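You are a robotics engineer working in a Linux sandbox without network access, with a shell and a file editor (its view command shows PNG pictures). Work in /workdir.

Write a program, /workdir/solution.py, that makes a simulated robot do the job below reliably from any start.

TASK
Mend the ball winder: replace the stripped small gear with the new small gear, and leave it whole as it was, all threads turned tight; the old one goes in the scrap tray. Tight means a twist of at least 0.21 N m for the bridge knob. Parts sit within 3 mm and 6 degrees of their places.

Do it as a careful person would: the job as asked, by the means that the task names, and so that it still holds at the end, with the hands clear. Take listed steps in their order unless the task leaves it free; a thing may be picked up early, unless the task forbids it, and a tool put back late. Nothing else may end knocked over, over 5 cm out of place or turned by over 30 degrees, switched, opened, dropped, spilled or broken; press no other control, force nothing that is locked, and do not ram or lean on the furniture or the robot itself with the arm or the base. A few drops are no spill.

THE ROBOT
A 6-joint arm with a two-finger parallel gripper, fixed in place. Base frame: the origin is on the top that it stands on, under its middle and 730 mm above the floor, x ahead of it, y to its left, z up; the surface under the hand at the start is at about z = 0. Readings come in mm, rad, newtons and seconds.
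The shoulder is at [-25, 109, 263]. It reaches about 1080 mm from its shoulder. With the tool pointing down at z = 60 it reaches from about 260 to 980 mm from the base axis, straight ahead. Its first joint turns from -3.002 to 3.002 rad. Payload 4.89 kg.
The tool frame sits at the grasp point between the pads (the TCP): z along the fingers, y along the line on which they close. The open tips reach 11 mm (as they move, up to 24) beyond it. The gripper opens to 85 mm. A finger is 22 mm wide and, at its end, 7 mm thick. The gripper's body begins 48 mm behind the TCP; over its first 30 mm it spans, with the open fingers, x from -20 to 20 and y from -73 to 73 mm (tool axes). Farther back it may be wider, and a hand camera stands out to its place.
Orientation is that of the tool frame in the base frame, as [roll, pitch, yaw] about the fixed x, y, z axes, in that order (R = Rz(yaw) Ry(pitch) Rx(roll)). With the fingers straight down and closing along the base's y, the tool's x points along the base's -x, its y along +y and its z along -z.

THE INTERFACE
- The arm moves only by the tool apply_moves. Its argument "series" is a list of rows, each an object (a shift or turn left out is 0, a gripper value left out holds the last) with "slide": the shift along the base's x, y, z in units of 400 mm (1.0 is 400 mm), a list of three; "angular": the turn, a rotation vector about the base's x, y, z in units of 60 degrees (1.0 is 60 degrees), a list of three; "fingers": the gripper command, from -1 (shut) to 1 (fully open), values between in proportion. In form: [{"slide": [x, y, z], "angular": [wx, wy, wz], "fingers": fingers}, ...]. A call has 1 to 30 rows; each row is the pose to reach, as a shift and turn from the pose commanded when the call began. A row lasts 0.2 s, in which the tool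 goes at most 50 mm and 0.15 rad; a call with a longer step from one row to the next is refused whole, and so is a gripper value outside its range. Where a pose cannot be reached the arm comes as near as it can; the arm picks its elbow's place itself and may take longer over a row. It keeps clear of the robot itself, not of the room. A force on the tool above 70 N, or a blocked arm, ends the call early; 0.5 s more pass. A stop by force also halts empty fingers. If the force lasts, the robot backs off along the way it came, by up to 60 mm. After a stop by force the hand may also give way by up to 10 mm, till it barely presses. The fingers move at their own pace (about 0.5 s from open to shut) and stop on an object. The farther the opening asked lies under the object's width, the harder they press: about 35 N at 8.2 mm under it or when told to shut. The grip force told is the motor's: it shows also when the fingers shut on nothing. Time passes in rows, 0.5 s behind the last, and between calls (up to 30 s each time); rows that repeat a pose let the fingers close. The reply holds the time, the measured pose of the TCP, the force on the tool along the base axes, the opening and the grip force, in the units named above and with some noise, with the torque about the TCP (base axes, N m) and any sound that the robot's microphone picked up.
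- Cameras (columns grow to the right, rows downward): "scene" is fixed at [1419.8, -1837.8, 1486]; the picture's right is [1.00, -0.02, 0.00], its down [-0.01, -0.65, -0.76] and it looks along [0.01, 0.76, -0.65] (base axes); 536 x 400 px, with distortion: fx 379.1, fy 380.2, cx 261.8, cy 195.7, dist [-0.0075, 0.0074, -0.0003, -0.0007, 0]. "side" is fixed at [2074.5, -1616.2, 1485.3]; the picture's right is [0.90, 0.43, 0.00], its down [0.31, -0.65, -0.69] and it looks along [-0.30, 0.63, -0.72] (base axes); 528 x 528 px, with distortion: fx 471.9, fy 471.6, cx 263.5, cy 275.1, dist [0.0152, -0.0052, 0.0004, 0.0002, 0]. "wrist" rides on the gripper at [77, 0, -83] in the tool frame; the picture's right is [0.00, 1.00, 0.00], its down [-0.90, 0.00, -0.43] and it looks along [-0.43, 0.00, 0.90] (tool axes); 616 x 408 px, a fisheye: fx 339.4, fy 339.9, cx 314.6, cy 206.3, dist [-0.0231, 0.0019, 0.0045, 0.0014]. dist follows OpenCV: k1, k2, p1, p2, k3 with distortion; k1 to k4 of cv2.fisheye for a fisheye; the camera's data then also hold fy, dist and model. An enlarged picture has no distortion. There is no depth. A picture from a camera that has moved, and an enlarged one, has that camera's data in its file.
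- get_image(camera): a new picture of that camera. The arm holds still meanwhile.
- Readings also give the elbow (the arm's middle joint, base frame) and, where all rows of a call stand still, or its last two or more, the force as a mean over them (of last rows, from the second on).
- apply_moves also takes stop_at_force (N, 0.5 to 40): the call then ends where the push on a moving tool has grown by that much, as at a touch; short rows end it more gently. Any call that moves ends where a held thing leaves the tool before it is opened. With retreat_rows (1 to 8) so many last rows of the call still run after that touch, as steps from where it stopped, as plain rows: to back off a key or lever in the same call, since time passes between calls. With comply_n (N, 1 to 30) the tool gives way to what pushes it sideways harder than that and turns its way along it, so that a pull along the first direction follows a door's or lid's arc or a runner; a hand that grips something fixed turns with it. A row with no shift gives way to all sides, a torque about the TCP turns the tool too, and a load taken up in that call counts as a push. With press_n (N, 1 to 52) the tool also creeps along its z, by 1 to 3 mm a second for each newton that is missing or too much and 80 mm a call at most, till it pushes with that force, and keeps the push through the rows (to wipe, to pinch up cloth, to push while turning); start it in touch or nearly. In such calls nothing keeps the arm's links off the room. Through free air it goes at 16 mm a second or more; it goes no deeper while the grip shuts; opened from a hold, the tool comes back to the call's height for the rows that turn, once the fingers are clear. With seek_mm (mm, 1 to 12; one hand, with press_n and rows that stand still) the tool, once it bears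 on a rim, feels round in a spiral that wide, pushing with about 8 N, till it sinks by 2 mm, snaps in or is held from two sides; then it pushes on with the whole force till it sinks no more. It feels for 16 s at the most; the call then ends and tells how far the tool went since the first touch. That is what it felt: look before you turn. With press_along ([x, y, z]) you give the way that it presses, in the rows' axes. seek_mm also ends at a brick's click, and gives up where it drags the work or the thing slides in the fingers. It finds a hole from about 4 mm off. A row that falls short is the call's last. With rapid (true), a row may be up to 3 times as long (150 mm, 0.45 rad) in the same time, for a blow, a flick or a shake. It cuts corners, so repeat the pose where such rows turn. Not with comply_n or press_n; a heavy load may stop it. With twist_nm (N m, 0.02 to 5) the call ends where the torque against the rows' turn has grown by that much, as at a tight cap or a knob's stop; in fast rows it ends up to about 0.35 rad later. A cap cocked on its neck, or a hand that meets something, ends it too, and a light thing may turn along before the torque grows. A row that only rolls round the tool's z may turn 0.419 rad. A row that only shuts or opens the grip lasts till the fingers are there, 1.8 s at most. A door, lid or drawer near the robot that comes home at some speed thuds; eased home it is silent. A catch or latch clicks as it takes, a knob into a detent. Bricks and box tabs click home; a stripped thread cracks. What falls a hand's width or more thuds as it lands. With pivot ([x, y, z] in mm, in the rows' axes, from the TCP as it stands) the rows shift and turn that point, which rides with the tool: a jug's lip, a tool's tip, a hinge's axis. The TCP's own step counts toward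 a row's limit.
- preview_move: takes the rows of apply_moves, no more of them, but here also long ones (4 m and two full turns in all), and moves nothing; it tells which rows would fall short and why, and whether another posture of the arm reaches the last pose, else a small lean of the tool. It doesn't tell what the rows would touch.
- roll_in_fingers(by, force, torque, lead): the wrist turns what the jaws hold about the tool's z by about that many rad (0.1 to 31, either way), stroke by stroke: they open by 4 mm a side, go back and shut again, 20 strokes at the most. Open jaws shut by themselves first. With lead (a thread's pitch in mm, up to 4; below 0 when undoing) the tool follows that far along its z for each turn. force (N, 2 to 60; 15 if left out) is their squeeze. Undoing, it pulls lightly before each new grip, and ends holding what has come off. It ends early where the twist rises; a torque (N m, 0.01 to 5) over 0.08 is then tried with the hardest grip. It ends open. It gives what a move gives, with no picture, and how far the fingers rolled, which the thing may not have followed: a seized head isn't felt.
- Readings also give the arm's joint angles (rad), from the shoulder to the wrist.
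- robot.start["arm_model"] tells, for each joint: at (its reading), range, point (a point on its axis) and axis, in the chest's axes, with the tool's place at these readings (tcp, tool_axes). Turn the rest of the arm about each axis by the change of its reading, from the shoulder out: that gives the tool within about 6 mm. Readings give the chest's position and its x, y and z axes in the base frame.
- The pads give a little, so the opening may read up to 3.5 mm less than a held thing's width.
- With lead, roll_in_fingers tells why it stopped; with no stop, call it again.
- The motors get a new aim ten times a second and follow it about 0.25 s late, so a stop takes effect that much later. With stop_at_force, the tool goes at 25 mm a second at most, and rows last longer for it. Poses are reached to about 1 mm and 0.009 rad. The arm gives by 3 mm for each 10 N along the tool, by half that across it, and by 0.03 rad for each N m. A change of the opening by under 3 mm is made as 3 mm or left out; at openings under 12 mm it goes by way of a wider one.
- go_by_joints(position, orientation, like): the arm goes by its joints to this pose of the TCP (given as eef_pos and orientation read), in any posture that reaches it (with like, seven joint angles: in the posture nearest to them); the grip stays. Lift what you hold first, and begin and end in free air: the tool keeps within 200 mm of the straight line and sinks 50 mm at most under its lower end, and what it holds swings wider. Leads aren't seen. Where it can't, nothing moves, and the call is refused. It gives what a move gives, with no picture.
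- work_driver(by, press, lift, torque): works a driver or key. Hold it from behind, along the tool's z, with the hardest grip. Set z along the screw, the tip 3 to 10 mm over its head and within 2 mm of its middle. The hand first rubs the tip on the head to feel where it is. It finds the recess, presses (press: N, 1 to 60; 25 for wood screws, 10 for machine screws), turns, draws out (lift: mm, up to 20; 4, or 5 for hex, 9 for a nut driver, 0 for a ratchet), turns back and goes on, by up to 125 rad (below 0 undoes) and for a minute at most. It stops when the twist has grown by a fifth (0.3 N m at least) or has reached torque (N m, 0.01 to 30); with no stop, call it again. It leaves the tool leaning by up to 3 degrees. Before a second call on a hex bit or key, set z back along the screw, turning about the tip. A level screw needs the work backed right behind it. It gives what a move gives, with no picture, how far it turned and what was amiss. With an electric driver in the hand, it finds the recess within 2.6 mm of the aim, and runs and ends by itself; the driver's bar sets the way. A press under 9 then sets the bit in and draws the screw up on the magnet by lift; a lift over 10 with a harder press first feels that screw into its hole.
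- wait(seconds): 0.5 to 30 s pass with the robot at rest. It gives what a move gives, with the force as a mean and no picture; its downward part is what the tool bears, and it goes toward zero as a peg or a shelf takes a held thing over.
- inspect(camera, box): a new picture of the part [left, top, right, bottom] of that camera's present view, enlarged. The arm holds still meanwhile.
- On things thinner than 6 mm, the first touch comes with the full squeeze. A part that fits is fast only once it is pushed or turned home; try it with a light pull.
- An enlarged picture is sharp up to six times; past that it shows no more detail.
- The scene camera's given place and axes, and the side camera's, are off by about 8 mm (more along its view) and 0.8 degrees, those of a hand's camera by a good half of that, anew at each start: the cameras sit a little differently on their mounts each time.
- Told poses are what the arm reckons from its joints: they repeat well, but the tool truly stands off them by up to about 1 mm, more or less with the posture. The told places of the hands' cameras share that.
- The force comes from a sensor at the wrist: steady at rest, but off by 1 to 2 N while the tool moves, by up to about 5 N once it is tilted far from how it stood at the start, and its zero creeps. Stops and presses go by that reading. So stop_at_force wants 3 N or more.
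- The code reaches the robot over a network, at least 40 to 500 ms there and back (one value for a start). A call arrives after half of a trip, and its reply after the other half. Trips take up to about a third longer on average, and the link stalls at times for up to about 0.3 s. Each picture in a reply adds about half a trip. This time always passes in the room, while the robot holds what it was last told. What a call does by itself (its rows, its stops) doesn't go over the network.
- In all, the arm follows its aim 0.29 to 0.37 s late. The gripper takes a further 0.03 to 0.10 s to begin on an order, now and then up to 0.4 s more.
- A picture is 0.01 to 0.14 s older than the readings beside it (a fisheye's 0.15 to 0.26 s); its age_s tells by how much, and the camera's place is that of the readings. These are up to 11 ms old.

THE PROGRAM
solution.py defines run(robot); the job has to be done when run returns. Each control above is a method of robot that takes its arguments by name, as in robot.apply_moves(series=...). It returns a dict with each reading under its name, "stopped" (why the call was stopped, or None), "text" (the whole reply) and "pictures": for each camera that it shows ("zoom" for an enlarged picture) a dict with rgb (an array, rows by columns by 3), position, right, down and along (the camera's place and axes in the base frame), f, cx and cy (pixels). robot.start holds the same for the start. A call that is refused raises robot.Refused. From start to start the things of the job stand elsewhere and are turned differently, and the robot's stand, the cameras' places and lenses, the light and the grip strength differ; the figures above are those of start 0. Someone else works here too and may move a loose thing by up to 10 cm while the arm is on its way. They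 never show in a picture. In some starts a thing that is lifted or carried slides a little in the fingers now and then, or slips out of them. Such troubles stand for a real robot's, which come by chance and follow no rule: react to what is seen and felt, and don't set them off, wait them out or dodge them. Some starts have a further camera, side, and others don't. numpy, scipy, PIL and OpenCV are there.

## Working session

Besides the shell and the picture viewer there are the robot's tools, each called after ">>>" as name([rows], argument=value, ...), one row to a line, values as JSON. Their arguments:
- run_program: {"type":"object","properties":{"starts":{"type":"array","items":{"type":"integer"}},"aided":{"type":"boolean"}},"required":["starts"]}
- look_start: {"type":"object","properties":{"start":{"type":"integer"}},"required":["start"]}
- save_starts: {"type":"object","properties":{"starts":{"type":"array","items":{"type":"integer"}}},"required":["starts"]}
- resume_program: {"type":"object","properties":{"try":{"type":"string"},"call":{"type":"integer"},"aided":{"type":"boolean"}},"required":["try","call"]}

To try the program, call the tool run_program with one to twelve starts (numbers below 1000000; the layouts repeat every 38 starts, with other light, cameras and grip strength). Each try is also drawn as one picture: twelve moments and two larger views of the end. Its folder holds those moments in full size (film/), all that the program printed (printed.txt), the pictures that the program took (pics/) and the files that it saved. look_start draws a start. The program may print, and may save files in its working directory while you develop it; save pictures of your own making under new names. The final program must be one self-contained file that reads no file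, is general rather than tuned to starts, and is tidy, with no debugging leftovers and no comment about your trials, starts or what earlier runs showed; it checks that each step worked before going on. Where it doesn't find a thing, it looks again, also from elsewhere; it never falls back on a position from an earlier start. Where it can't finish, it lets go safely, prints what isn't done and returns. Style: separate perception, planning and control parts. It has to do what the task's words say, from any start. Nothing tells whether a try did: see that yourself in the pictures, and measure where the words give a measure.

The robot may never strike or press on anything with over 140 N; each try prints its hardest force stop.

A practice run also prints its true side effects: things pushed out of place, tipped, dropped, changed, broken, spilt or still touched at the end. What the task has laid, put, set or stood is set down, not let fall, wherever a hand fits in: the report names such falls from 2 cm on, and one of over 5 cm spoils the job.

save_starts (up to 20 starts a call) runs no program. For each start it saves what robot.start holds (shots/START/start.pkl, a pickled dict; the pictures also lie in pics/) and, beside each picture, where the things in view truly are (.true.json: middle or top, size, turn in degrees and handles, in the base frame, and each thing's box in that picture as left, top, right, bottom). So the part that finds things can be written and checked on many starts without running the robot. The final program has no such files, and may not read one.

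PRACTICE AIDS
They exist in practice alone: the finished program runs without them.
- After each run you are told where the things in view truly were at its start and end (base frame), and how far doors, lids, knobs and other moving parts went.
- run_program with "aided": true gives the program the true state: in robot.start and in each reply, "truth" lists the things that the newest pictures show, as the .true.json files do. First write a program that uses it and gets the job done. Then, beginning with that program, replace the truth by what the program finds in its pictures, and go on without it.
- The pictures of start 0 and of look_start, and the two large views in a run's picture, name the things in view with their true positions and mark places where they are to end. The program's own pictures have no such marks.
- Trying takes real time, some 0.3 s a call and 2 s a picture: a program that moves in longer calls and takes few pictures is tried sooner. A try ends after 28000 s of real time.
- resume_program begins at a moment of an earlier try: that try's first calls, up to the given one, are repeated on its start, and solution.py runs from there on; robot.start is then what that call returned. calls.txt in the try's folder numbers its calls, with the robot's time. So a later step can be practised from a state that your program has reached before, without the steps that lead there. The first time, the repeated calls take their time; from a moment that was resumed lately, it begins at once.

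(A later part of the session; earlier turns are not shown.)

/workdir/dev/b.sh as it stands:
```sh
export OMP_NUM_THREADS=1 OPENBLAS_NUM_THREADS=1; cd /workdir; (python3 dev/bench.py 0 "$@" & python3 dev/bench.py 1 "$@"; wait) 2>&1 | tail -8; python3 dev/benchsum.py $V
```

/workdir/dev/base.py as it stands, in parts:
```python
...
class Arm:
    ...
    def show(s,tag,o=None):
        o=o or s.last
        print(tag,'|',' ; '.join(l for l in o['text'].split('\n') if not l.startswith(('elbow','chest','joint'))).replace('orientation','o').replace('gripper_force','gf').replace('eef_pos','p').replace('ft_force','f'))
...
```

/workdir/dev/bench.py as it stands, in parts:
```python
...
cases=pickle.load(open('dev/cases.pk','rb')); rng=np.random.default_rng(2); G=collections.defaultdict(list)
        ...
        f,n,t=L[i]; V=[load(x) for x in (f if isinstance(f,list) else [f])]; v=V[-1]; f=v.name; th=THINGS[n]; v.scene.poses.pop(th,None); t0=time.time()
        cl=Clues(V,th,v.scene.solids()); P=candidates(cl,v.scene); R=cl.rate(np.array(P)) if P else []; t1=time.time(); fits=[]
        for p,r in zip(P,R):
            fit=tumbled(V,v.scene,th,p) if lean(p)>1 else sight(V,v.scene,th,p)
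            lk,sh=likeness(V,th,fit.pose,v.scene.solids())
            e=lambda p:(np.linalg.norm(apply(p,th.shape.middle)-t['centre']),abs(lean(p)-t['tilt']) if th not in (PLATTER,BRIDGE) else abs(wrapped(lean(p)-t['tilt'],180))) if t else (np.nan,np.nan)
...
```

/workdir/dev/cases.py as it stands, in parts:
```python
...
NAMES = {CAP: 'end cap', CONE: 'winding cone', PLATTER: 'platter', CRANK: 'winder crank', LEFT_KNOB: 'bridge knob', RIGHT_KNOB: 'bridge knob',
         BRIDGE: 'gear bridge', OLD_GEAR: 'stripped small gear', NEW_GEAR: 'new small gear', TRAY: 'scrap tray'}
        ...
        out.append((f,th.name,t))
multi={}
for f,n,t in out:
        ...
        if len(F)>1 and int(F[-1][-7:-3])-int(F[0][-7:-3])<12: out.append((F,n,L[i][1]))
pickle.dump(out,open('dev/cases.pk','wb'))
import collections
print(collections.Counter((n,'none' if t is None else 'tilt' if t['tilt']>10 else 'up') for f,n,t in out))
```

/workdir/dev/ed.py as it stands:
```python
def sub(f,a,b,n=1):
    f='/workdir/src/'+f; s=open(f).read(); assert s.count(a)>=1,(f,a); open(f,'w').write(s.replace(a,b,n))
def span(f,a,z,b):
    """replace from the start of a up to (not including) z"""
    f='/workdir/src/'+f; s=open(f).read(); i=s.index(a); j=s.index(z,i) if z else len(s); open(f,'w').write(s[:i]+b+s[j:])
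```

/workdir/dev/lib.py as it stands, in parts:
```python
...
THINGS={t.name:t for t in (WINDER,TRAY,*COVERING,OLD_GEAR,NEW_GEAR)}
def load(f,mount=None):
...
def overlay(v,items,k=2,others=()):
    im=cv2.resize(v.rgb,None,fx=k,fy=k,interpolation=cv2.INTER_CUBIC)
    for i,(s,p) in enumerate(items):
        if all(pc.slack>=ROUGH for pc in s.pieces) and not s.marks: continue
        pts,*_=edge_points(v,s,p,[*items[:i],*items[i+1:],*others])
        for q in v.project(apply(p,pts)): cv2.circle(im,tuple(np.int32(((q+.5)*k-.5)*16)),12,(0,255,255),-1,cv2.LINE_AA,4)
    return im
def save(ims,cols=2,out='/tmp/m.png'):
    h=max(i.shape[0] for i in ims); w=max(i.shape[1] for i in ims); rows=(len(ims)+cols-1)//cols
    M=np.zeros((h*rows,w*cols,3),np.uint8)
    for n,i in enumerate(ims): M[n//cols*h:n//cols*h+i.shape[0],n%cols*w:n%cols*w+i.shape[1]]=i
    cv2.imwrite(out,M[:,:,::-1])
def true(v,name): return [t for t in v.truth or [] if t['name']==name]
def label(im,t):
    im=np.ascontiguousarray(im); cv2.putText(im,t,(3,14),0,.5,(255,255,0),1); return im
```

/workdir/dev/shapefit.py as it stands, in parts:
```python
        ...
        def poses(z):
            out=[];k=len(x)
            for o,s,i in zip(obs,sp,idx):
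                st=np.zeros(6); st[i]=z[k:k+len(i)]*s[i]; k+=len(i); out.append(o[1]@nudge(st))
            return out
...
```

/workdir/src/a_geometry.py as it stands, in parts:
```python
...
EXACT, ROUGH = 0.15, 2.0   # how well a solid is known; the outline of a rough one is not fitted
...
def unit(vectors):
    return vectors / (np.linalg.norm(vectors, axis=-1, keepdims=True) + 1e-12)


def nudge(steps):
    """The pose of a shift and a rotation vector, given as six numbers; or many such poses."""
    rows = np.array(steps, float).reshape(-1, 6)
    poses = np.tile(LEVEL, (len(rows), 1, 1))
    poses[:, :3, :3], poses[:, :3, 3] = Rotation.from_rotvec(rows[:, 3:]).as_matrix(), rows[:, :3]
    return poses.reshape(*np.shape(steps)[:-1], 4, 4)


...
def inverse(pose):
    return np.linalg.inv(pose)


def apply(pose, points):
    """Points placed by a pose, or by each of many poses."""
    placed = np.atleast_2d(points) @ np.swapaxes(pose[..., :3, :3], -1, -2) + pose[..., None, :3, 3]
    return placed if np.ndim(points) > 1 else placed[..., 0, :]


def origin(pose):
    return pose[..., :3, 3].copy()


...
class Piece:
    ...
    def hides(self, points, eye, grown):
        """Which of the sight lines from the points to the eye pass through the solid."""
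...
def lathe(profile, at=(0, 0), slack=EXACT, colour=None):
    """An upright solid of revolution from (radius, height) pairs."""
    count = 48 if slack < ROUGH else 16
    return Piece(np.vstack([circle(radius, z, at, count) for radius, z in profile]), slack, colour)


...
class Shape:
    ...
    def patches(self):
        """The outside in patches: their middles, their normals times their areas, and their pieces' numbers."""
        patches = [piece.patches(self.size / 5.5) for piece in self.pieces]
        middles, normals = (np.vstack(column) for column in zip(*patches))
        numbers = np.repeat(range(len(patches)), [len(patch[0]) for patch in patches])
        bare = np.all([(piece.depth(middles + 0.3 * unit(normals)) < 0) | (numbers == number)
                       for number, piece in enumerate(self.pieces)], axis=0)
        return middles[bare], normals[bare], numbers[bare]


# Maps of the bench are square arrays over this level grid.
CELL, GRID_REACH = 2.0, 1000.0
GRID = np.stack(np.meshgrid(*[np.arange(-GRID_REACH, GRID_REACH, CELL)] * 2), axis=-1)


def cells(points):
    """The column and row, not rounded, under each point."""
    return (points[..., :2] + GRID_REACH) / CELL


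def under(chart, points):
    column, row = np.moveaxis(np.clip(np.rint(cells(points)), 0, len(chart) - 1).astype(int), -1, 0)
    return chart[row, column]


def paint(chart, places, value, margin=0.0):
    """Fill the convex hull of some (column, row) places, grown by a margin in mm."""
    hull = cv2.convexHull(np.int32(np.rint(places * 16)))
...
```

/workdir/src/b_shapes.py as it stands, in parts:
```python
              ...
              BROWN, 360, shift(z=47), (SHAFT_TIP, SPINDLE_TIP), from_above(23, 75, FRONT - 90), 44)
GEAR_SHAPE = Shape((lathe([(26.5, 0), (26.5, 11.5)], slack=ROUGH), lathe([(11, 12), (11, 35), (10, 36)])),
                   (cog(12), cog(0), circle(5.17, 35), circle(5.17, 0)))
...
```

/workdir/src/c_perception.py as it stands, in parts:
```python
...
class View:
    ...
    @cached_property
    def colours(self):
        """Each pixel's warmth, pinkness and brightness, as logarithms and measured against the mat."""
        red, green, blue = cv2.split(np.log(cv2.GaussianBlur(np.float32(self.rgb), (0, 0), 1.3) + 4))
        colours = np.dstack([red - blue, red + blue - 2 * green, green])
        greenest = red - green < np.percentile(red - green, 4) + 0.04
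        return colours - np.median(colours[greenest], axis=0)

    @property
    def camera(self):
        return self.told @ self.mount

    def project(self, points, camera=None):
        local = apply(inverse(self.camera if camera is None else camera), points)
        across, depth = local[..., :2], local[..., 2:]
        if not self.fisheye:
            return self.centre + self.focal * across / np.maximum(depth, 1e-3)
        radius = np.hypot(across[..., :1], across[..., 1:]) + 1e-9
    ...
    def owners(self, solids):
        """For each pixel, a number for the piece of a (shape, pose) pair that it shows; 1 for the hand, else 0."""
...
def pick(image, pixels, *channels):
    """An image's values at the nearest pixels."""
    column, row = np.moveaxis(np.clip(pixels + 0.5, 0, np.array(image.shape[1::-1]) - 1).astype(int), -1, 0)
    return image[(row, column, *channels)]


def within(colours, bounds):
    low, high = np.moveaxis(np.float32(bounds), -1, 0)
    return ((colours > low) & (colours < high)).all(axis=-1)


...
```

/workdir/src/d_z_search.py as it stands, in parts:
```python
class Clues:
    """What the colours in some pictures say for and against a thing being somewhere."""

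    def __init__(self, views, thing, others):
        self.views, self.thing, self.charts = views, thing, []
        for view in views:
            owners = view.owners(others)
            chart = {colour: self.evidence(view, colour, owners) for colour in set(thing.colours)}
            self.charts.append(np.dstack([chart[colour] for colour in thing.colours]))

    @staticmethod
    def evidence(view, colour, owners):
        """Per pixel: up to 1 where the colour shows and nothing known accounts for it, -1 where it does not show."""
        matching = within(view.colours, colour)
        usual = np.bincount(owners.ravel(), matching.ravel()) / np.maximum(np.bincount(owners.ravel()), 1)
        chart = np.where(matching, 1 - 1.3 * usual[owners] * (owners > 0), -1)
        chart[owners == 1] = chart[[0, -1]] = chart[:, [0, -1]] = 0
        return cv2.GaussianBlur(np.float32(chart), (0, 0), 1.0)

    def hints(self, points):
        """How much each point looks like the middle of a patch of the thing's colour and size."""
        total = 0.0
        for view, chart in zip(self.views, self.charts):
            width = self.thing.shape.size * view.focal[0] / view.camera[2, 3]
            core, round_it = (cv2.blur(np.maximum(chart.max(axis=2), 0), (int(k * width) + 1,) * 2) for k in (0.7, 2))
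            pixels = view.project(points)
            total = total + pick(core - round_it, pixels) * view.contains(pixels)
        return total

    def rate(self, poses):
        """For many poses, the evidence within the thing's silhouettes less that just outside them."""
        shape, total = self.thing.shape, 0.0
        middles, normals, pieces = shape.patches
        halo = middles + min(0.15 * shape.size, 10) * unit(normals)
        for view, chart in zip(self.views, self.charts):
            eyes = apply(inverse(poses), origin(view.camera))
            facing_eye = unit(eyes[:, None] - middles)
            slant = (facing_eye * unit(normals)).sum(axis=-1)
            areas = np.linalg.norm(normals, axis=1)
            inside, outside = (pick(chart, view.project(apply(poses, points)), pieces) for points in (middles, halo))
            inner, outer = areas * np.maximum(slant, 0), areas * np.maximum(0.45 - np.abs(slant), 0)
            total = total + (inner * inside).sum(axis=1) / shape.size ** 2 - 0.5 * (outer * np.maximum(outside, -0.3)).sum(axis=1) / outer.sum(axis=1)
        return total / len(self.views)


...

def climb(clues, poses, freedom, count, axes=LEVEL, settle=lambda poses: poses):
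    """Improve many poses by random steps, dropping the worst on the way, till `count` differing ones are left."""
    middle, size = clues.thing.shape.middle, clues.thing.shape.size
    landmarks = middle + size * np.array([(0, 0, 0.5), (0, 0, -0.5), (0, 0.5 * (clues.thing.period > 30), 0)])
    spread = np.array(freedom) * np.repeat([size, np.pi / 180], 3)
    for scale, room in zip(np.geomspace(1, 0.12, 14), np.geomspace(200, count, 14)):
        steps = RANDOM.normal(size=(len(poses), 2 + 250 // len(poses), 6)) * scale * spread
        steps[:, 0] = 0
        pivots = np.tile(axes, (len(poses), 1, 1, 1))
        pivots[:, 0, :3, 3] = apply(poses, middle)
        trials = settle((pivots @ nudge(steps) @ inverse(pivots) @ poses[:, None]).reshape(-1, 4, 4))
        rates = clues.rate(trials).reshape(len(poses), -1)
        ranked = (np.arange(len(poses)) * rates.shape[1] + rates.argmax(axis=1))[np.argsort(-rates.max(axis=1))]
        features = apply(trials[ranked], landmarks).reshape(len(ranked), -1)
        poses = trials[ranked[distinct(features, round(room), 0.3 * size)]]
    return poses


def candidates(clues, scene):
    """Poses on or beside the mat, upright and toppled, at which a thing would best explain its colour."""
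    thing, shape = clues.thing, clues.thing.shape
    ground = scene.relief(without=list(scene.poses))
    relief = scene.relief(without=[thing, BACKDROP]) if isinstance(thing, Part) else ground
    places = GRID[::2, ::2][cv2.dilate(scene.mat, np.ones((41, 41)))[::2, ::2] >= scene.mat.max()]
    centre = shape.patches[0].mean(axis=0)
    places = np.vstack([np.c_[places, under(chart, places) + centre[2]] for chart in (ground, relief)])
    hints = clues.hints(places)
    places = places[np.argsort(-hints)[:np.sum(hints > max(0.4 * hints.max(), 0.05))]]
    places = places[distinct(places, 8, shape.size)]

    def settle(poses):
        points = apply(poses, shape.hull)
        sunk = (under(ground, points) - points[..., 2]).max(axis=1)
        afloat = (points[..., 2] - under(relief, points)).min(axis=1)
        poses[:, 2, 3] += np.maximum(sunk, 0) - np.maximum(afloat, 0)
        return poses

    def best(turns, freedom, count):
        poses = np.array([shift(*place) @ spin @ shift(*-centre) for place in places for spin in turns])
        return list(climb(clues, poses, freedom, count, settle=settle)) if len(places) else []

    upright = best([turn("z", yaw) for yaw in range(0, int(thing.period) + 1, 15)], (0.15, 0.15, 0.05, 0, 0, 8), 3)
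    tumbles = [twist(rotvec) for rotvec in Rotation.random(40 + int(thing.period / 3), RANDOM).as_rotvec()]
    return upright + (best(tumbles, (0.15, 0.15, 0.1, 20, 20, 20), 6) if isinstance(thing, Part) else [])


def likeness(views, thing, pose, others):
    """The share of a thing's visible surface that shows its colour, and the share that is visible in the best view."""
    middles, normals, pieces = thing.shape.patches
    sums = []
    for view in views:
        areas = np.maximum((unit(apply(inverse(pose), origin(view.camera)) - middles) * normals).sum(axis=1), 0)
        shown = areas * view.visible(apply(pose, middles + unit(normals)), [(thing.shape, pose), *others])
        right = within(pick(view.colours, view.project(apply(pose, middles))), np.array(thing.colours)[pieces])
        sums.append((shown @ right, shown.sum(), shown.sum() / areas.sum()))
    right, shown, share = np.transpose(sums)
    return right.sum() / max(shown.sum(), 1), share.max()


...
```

View /tmp/m.png

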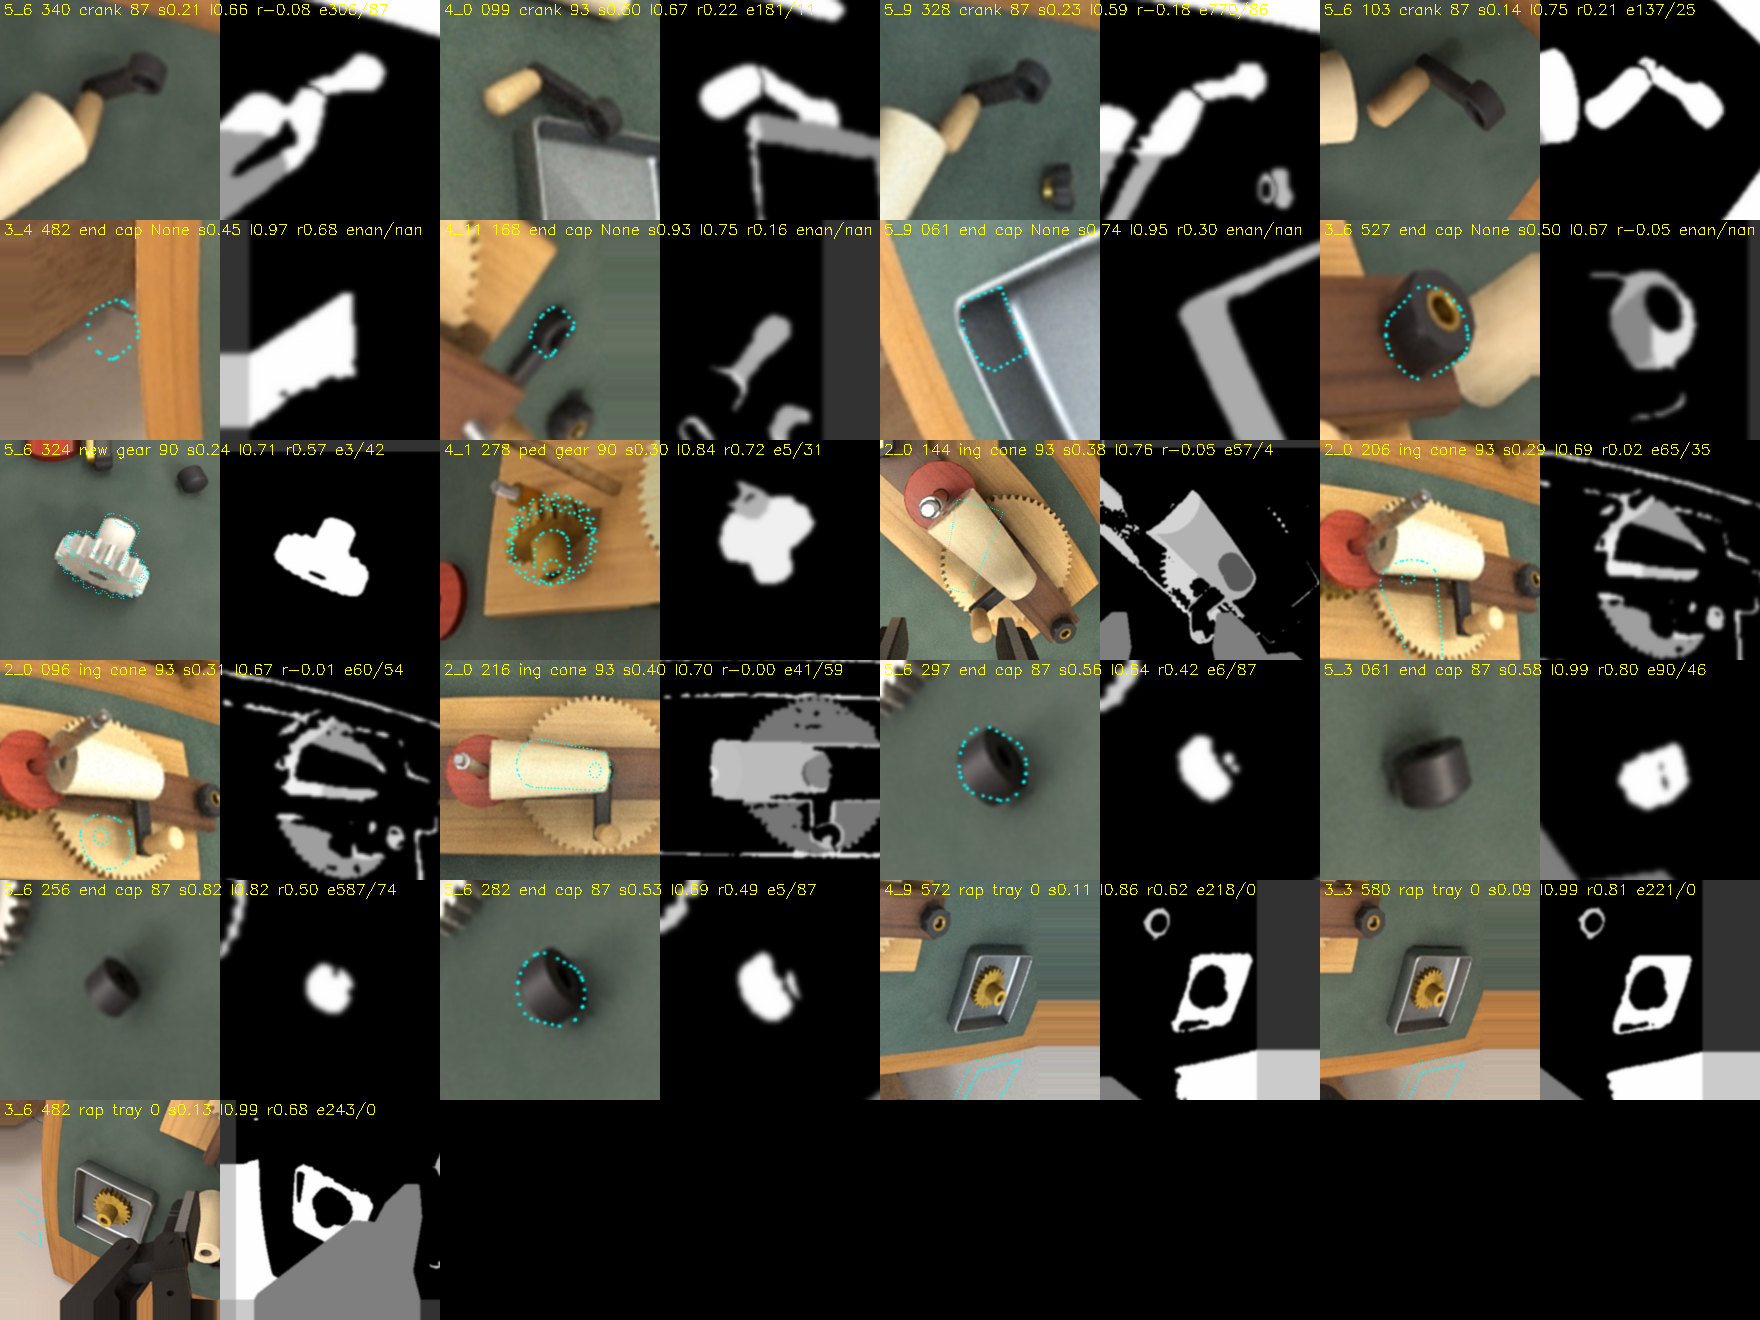

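```bash
cd /workdir && cat > /tmp/e.py <<'E'
exec(open('/workdir/dev/ed.py').read())
sub('a_geometry.py','''        return middles[bare], normals[bare], numbers[bare]
''','''        return middles[bare], normals[bare], numbers[bare]

    @cached_property
    def halo(self):
        """A point a little outside each patch."""
        middles, normals, _ = self.patches
        return middles + min(0.15 * self.size, 10) * unit(normals)

    @cached_property
    def exposure(self):
        """From each of the DIRECTIONS: how large each patch looks, and which halo points lie round the silhouette."""
        middles, normals, _ = self.patches

        def hidden(points, eye):
            return np.any([piece.hides(points, eye, 0) for piece in self.pieces], axis=0)

        areas = [np.maximum(normals @ way, 0) * ~hidden(middles + unit(normals), 1e4 * way) for way in DIRECTIONS]
        round_it = [~hidden(self.halo - 1e3 * way, 1e4 * way) for way in DIRECTIONS]
        return np.float32(areas), np.float32(round_it * np.linalg.norm(normals, axis=1))
''')
sub('a_geometry.py','''def nudge(''','''def all_round(count):
    """Directions spread evenly over the sphere."""
    rise, around = np.linspace(-1, 1, 2 * count + 1)[1::2], np.pi * (3 - np.sqrt(5)) * np.arange(count)
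    return np.c_[np.sqrt(1 - rise ** 2) * np.cos(around), np.sqrt(1 - rise ** 2) * np.sin(around), rise]


DIRECTIONS = all_round(200)


def nudge(''')
span('d_z_search.py','    @staticmethod','    def hints','''    @staticmethod
    def novelty(view, owners):
        """Per pixel, from 0 to 1: how much it differs from the usual colour of the known piece that it should show."""
        usual = np.zeros((owners.max() + 1, 3))
        for number in np.unique(owners):
            usual[number] = np.median(view.colours[owners == number], axis=0)
        oddness = (((view.colours - usual[owners]) / (0.14, 0.1, 0.9)) ** 2).sum(axis=2)
        return np.where(owners > 0, 1 - np.exp(-oddness ** 2), 1)

''')
span('d_z_search.py','            chart = {colour','    @staticmethod','''            matching = np.dstack([view.shows(colour) for colour in thing.colours])
            chart = np.where(matching, 1.4 * self.novelty(view, owners)[..., None] - 0.4, -1)
            chart[owners == 1] = chart[[0, -1]] = chart[:, [0, -1]] = 0
            self.charts.append(cv2.GaussianBlur(np.float32(chart), (0, 0), 1.0).reshape(chart.shape))

''')
sub('d_z_search.py','np.maximum(chart.max(axis=2), 0)','np.maximum(chart[..., 0], 0)')
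span('d_z_search.py','        middles, normals, pieces = shape.patches\n        halo','        return total / len','''        middles, _, pieces = shape.patches
        for view, chart in zip(self.views, self.charts):
            ways = unit(apply(inverse(poses), origin(view.camera)) - shape.middle)
            nearness = np.exp(80 * (np.float32(ways @ DIRECTIONS.T) - 1))
            areas, round_it = (nearness @ table / nearness.sum(axis=1, keepdims=True) for table in shape.exposure)
            inside, outside = (pick(chart, view.project(apply(poses, points)), pieces) for points in (middles, shape.halo))
            total += (areas * inside).sum(axis=1) / shape.size ** 2
            total -= 0.7 * np.average(np.maximum(outside, 0), axis=1, weights=round_it)
''')
sub('d_z_search.py','def climb(clues, poses,','def climb(rate, thing, poses,')
s=open('/workdir/src/d_z_search.py').read()
i=s.index('def climb'); j=s.index('def candidates')
s=s[:i]+s[i:j].replace('clues.thing','thing').replace('clues.rate','rate').replace('0.12, 14','0.1, 18').replace('count, 14','count, 18').replace('250 //','300 //')+s[j:]
s=s.replace("climb(clues, poses, freedom, count, settle=settle)","climb(rate, thing, poses, freedom, count, settle=settle)")
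s=s.replace("    places = GRID[::2, ::2][cv2.dilate(scene.mat, np.ones((41, 41)))[::2, ::2] >= scene.mat.max()]","    area = cv2.dilate(scene.mat, np.ones((31, 31))) >= scene.mat.max()\n    places = GRID[::2, ::2][area[::2, ::2]]")
s=s.replace("    def best(turns","    def rate(poses):\n        return clues.rate(poses) - ~under(area, apply(poses, centre))\n\n    def best(turns")
s=s.replace("right = within(pick(view.colours, view.project(apply(pose, middles))), np.array(thing.colours)[pieces])","right = pick(np.dstack([view.shows(colour) for colour in thing.colours]), view.project(apply(pose, middles)), pieces)")
open('/workdir/src/d_z_search.py','w').write(s)
sub('c_perception.py','''    @property
    def camera(self):''','''    @lru_cache(maxsize=12)
    def shows(self, colour):
        """Which pixels have a colour. Those that are overexposed may have any light one."""
        light = colour[2][1] >= 1.5
        return within(self.colours, colour) | (light & (cv2.blur(self.rgb.max(axis=2), (3, 3)) > 246))

    @property
    def camera(self):''')
sub('b_shapes.py','lathe([(26.5, 0), (26.5, 11.5)], slack=ROUGH)','lathe([(27.5, 0.5), (27.5, 11.5)], slack=ROUGH)')
sub('b_shapes.py','lathe([(11, 12), (11, 35), (10, 36)])','lathe([(11, 11.5), (11, 35), (10, 36)])')
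s=open('/workdir/dev/cases.py').read()
i=s.index('multi={}'); j=s.index('pickle.dump(out')
s=s[:i]+'''import re,os
out=[o for o in out if '022_start0' not in o[0] or int(o[0][-7:-3])<64]
for run in sorted(glob.glob('runs/025_*')):
    sets={}
    for m in re.finditer(r'LANDED (v_\\d+) ([a-z ]+) \\[',open(run+'/log.txt').read()): sets.setdefault(m[2],[]).append(int(m[1][2:]))
    for n,L in sets.items():
        L=L[1:] if len(L)>2 else L
        F=[f'{run}/v_{k:04d}.pk' for k in L]; Z=[z for z in (f'{run}/v_{k+1:04d}.pk' for k in L) if os.path.exists(z)]
        v=load(F[-1]); t=min(true(v,NAMES[THINGS[n]]),key=lambda t:np.linalg.norm(t['centre']-origin(v.scene.poses[THINGS[n]])))
        out.append((Z+F,n,t))
for run,n,K in (('024_start0','crank',(93,95,97)),('024_start0','winding cone',(93,97)),('024_start1','stripped gear',(274,276,278)),('022_start0','winding cone',(54,56,58)),('022_start2','crank',(86,88,90))):
    F=[f for f in (f'runs/{run}/v_{k:04d}.pk' for k in K) if os.path.exists(f)]; L=[t for f in F for t in true(load(f),NAMES[THINGS[n]])]
    out.append((F,n,L[0]))
'''+s[j:]
s=s.replace("if t is None else 'tilt'","if t is None else 'multi' if isinstance(f,list) else 'tilt'")
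open('/workdir/dev/cases.py','w').write(s)
s=open('/workdir/dev/bench.py').read()
s=s.replace("cl=Clues(V,","W=[x for x in V if x.fisheye]; cl=Clues(W,").replace("likeness(V,","likeness(W,")
open('/workdir/dev/bench.py','w').write(s)
E
python3 /tmp/e.py; python3 dev/cases.py >/dev/null; time V=1 bash dev/b.sh 12 multi tilt | cut -c1-170
```

```text
('bridge knob', 'multi') 4 ok 3 has 4 near 4 sup [0.72 0.78] lk [0.75 0.75] rate [0.29 0.38] err [0.8 0.2] t 1.2 0.6
      025_start9/v_0256 40 {'rate': 0.4, 'sup': 0.699999988079071, 'lk': 0.82, 'sh': 0.95, 'e': [6.97, 95.96]}
('bridge knob', 'tilt') 12 ok 5 has 10 near 9 sup [0.82 0.88] lk [0.62 0.81] rate [0.12 0.4 ] err [1.7 0.3] t 0.6 0.2
      025_start9/v_0320 40 {'rate': 0.25, 'sup': 0.5299999713897705, 'lk': 0.71, 'sh': 0.91, 'e': [86.72, 42.43]}
      025_start9/v_0251 40 {'rate': 0.39, 'sup': 0.9599999785423279, 'lk': 0.8, 'sh': 0.91, 'e': [6.4, 97.58]}
      025_start9/v_0328 40 {'rate': 0.17, 'sup': 0.46000000834465027, 'lk': 0.7, 'sh': 1.0, 'e': [621.31, 30.95]}
      025_start9/v_0179 40 {'rate': 0.21, 'sup': 0.7900000214576721, 'lk': 0.76, 'sh': 1.0, 'e': [92.54, 45.9]}
      025_start9/v_0318 40 {'rate': 0.04, 'sup': 0.9800000190734863, 'lk': 0.52, 'sh': 1.0, 'e': [3.46, 132.6]}
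      025_start9/v_0322 40 {'rate': 0.18, 'sup': 0.8500000238418579, 'lk': 0.72, 'sh': 1.0, 'e': [3.41, 15.64]}
      025_start9/v_0324 40 {'rate': 0.08, 'sup': 1.0, 'lk': 0.58, 'sh': 1.0, 'e': [3.51, 119.14]}
('crank', 'multi') 4 ok 3 has 3 near 3 sup [0.75 0.75] lk [0.92 0.97] rate [0.4  0.43] err [1.6 0.2] t 1.7 0.7
      022_start2/v_0090 88 {'rate': 0.19, 'sup': 0.38999998569488525, 'lk': 0.68, 'sh': 0.9, 'e': [21.53, 71.43]}
('crank', 'tilt') 12 ok 6 has 7 near 9 sup [0.62 0.78] lk [0.83 0.95] rate [0.41 0.47] err [1.9 0.5] t 0.8 0.2
      024_start0/v_0093 93 {'rate': 0.4, 'sup': 0.5, 'lk': 0.89, 'sh': 0.96, 'e': [11.9, 18.35]}
      025_start9/v_0326 87 {'rate': 0.52, 'sup': 0.6399999856948853, 'lk': 0.83, 'sh': 0.95, 'e': [19.21, 38.99]}
      025_start3/v_0110 88 {'rate': 0.42, 'sup': 0.6899999976158142, 'lk': 0.9, 'sh': 0.79, 'e': [13.46, 0.11]}
      025_start9/v_0112 87 {'rate': 0.25, 'sup': 0.7300000190734863, 'lk': 0.82, 'sh': 0.6, 'e': [43.81, 14.99]}
      025_start9/v_0182 87 {'rate': 0.59, 'sup': 0.44999998807907104, 'lk': 0.9, 'sh': 0.94, 'e': [20.92, 37.75]}
      025_start6/v_0340 87 {'rate': 0.16, 'sup': 0.6499999761581421, 'lk': 0.77, 'sh': 0.6, 'e': [36.07, 4.17]}
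('end cap', 'multi') 4 ok 4 has 4 near 4 sup [0.54 0.68] lk [0.86 0.94] rate [0.6 0.7] err [1.5 1.7] t 1.3 0.8
('end cap', 'tilt') 12 ok 5 has 7 near 9 sup [0.87 1.  ] lk [0.88 0.9 ] rate [0.55 0.66] err [0.7 2. ] t 0.6 0.1
      025_start6/v_0043 87 {'rate': 0.42, 'sup': 1.0, 'lk': 0.72, 'sh': 1.0, 'e': [3.67, 87.0]}
      025_start6/v_0277 87 {'rate': 0.39, 'sup': 0.550000011920929, 'lk': 0.71, 'sh': 1.0, 'e': [5.57, 87.0]}
      025_start3/v_0061 87 {'rate': 0.76, 'sup': 0.5799999833106995, 'lk': 0.97, 'sh': 1.0, 'e': [153.8, 22.45]}
      025_start6/v_0287 87 {'rate': 0.41, 'sup': 0.4000000059604645, 'lk': 0.8, 'sh': 0.87, 'e': [395.67, 87.0]}
      025_start9/v_0324 87 {'rate': 0.25, 'sup': 0.949999988079071, 'lk': 0.67, 'sh': 1.0, 'e': [1.55, 64.69]}
      025_start9/v_0034 87 {'rate': 0.77, 'sup': 0.9399999976158142, 'lk': 0.96, 'sh': 1.0, 'e': [1.63, 27.95]}
      025_start6/v_0340 87 {'rate': 0.7, 'sup': 0.8199999928474426, 'lk': 0.89, 'sh': 1.0, 'e': [557.56, 14.78]}
('new gear', 'multi') 1 ok 1 has 1 near 1 sup [0.68 0.68] lk [0.89 0.89] rate [0.47 0.47] err [0.8 0.3] t 1.4 2.8
('new gear', 'tilt') 6 ok 4 has 5 near 5 sup [0.61 0.68] lk [0.96 1.  ] rate [0.55 0.57] err [1.6 0.7] t 0.5 0.3
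      025_start6/v_0340 90 {'rate': 0.41, 'sup': 0.4000000059604645, 'lk': 0.78, 'sh': 0.92, 'e': [30.78, 90.0]}
      025_start6/v_0321 90 {'rate': 0.5, 'sup': 0.38999998569488525, 'lk': 0.87, 'sh': 0.92, 'e': [7.06, 30.24]}
('platter', 'multi') 1 ok 1 has 1 near 1 sup [0.79 0.79] lk [0.97 0.97] rate [1.28 1.28] err [0.7 0. ] t 1.2 0.6
('platter', 'tilt') 12 ok 12 has 12 near 12 sup [0.75 0.9 ] lk [0.74 1.  ] rate [-0.14  1.3 ] err [1.5 0. ] t 0.5 0.1
('stripped gear', 'multi') 1 ok 1 has 1 near 1 sup [0.62 0.62] lk [1. 1.] rate [0.6 0.6] err [1.1 0.1] t 1.2 0.9
('stripped gear', 'tilt') 8 ok 4 has 5 near 5 sup [0.49 0.61] lk [0.94 0.96] rate [0.48 0.52] err [2.5 1.6] t 0.5 0.2
      024_start1/v_0278 90 {'rate': 0.71, 'sup': 0.4399999976158142, 'lk': 0.92, 'sh': 0.87, 'e': [26.46, 90.0]}
      024_start1/v_0274 90 {'rate': 0.72, 'sup': 0.2800000011920929, 'lk': 0.94, 'sh': 0.75, 'e': [40.31, 38.03]}
      024_start1/v_0280 90 {'rate': 0.78, 'sup': 0.4099999964237213, 'lk': 1.0, 'sh': 0.77, 'e': [20.1, 33.41]}
      025_start9/v_0318 101 {'rate': 0.66, 'sup': 0.41999998688697815, 'lk': 0.98, 'sh': 0.89, 'e': [8.42, 50.14]}
('winding cone', 'multi') 6 ok 6 has 6 near 6 sup [0.65 0.9 ] lk [0.83 0.95] rate [0.58 0.87] err [1.1 0.2] t 1.3 0.7
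('winding cone', 'tilt') 12 ok 10 has 11 near 11 sup [0.75 0.98] lk [0.58 0.95] rate [0.3  0.78] err [2.7 0.7] t 0.6 0.2
      025_start3/v_0176 95 {'rate': -0.02, 'sup': 0.5299999713897705, 'lk': 0.63, 'sh': 0.5, 'e': [362.57, 34.75]}
      025_start9/v_0320 95 {'rate': 0.93, 'sup': 0.8399999737739563, 'lk': 0.95, 'sh': 1.0, 'e': [7.7, 15.85]}
real	0m58.478s
user	1m43.184s
sys	0m0.461s
```

```bash
cd /workdir && cat > dev/multishow.py <<'E'
exec(open('/workdir/dev/lib.py').read())
res=pickle.load(open('/tmp/bench0.pk','rb'))+pickle.load(open('/tmp/bench1.pk','rb')); cases=[c for c in pickle.load(open('dev/cases.pk','rb')) if isinstance(c[0],list)]
ims=[]; OBS={}
for k,f,n,t,fits,*_ in res:
    if k[1]!='multi': continue
    F=[c[0] for c in cases if c[0][-1]==f and c[1]==n][0]; th=THINGS[n]
    g=[x for x in fits if x['e'][0]<5 and x['e'][1]<10]
    if not g: continue
    b=max(g,key=lambda x:x['sup']); OBS.setdefault(k[0],[]).append((F,b['pose']))
    print(n,f[5:],' | '.join('%s s%.2f l%.2f r%.2f'%('*' if x in g else ' ',x['sup'],x['lk'],x['rate']) for x in sorted(fits,key=lambda x:-x['sup'])[:4]))
    if k[0] not in sys.argv[1:]: continue
    for x in F:
        v=load(x)
        if v.fisheye and len(F)>3: continue
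        K=3 if v.fisheye else 1; im=overlay(v,[(th.shape,b['pose'])],k=K); px=v.project(apply(b['pose'],th.shape.skin)); c=(px.min(0)+px.max(0))/2*K; h=int(0.6*np.ptp(px,axis=0).max()*K)
        ims.append(label(cv2.resize(cv2.getRectSubPix(im,(2*h,2*h),tuple(map(float,c))),(300,300),interpolation=cv2.INTER_AREA),x[7:-3]))
pickle.dump(OBS,open('/tmp/obs.pk','wb'))
if ims: save(ims[:24],6)
E
sed -i "s/x in g else/any(x is y for y in g) else/" dev/multishow.py; python3 dev/multishow.py "bridge knob" crank "end cap"
```

```text
left bridge knob 025_start9/v_0256.pk * s0.71 l0.78 r0.41 |   s0.70 l0.82 r0.40 |   s0.58 l0.64 r0.21 |   s0.46 l0.64 r0.19
right bridge knob 025_start9/v_0182.pk * s0.83 l0.75 r0.38 |   s0.73 l0.78 r0.35 | * s0.49 l0.61 r0.20 | * s0.48 l0.64 r0.24
left bridge knob 025_start3/v_0249.pk * s0.72 l0.83 r0.43 |   s0.66 l0.82 r0.41 |   s0.30 l0.63 r0.23
left bridge knob 025_start6/v_0243.pk * s0.78 l0.75 r0.29 |   s0.59 l0.69 r0.19 |   s0.22 l0.52 r-0.02
crank 025_start9/v_0109.pk * s0.83 l0.98 r0.43 |   s0.51 l0.58 r-0.00 |   s0.44 l0.80 r0.26 |   s0.43 l0.83 r0.27
crank 024_start0/v_0097.pk * s0.75 l0.92 r0.40 | * s0.65 l0.93 r0.40 |   s0.63 l0.81 r0.31 |   s0.47 l0.78 r0.18
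crank 025_start6/v_0100.pk * s0.75 l0.97 r0.47 | * s0.66 l0.85 r0.39 | * s0.58 l0.88 r0.32 | * s0.56 l0.86 r0.34
new gear 025_start6/v_0327.pk * s0.68 l0.89 r0.47 |   s0.15 l0.72 r0.26 |   s0.13 l0.69 r0.28 |   s0.12 l0.63 r0.24
stripped gear 024_start1/v_0278.pk * s0.62 l1.00 r0.60 |   s0.33 l0.70 r0.18 |   s0.27 l0.83 r0.56 |   s0.26 l0.86 r0.57
winding cone 025_start9/v_0069.pk * s0.76 l0.99 r0.99 | * s0.47 l0.91 r0.69 |   s0.24 l0.59 r-0.03 |   s0.23 l0.42 r-0.16
winding cone 025_start3/v_0065.pk * s0.65 l0.83 r0.65 |   s0.24 l0.74 r0.35 |   s0.24 l0.70 r0.29 |   s0.14 l0.64 r0.19
winding cone 024_start0/v_0097.pk * s0.96 l1.00 r1.04 |   s0.42 l0.95 r0.82 |   s0.41 l0.92 r0.87 | * s0.34 l0.94 r0.80
winding cone 025_start6/v_0062.pk * s0.98 l1.00 r1.04 |   s0.48 l0.92 r0.69 |   s0.37 l0.80 r0.51 |   s0.32 l0.84 r0.49
winding cone 022_start0/v_0058.pk * s0.95 l0.91 r0.58 | * s0.94 l0.91 r0.60 |   s0.51 l0.90 r0.46 |   s0.48 l0.92 r0.56
winding cone 025_start4/v_0069.pk * s0.84 l0.84 r0.74 |   s0.31 l0.75 r0.43 |   s0.30 l0.64 r0.12 |   s0.29 l0.82 r0.55
end cap 025_start4/v_0041.pk * s0.69 l0.95 r0.72 | * s0.52 l0.91 r0.71 |   s0.41 l0.85 r0.66 |   s0.39 l0.82 r0.63
end cap 025_start6/v_0040.pk * s0.67 l0.93 r0.69 | * s0.54 l0.90 r0.65 |   s0.43 l0.80 r0.61 |   s0.40 l0.85 r0.66
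end cap 025_start9/v_0040.pk * s0.54 l0.86 r0.60 | * s0.53 l0.88 r0.63 |   s0.43 l0.79 r0.52 |   s0.40 l0.81 r0.57
end cap 025_start3/v_0037.pk * s0.71 l0.95 r0.71 | * s0.57 l0.94 r0.66 |   s0.38 l0.80 r0.60 |   s0.37 l0.83 r0.59
platter 025_start3/v_0091.pk * s0.81 l0.97 r1.29 | * s0.80 l0.96 r1.27 | * s0.79 l0.97 r1.28
```

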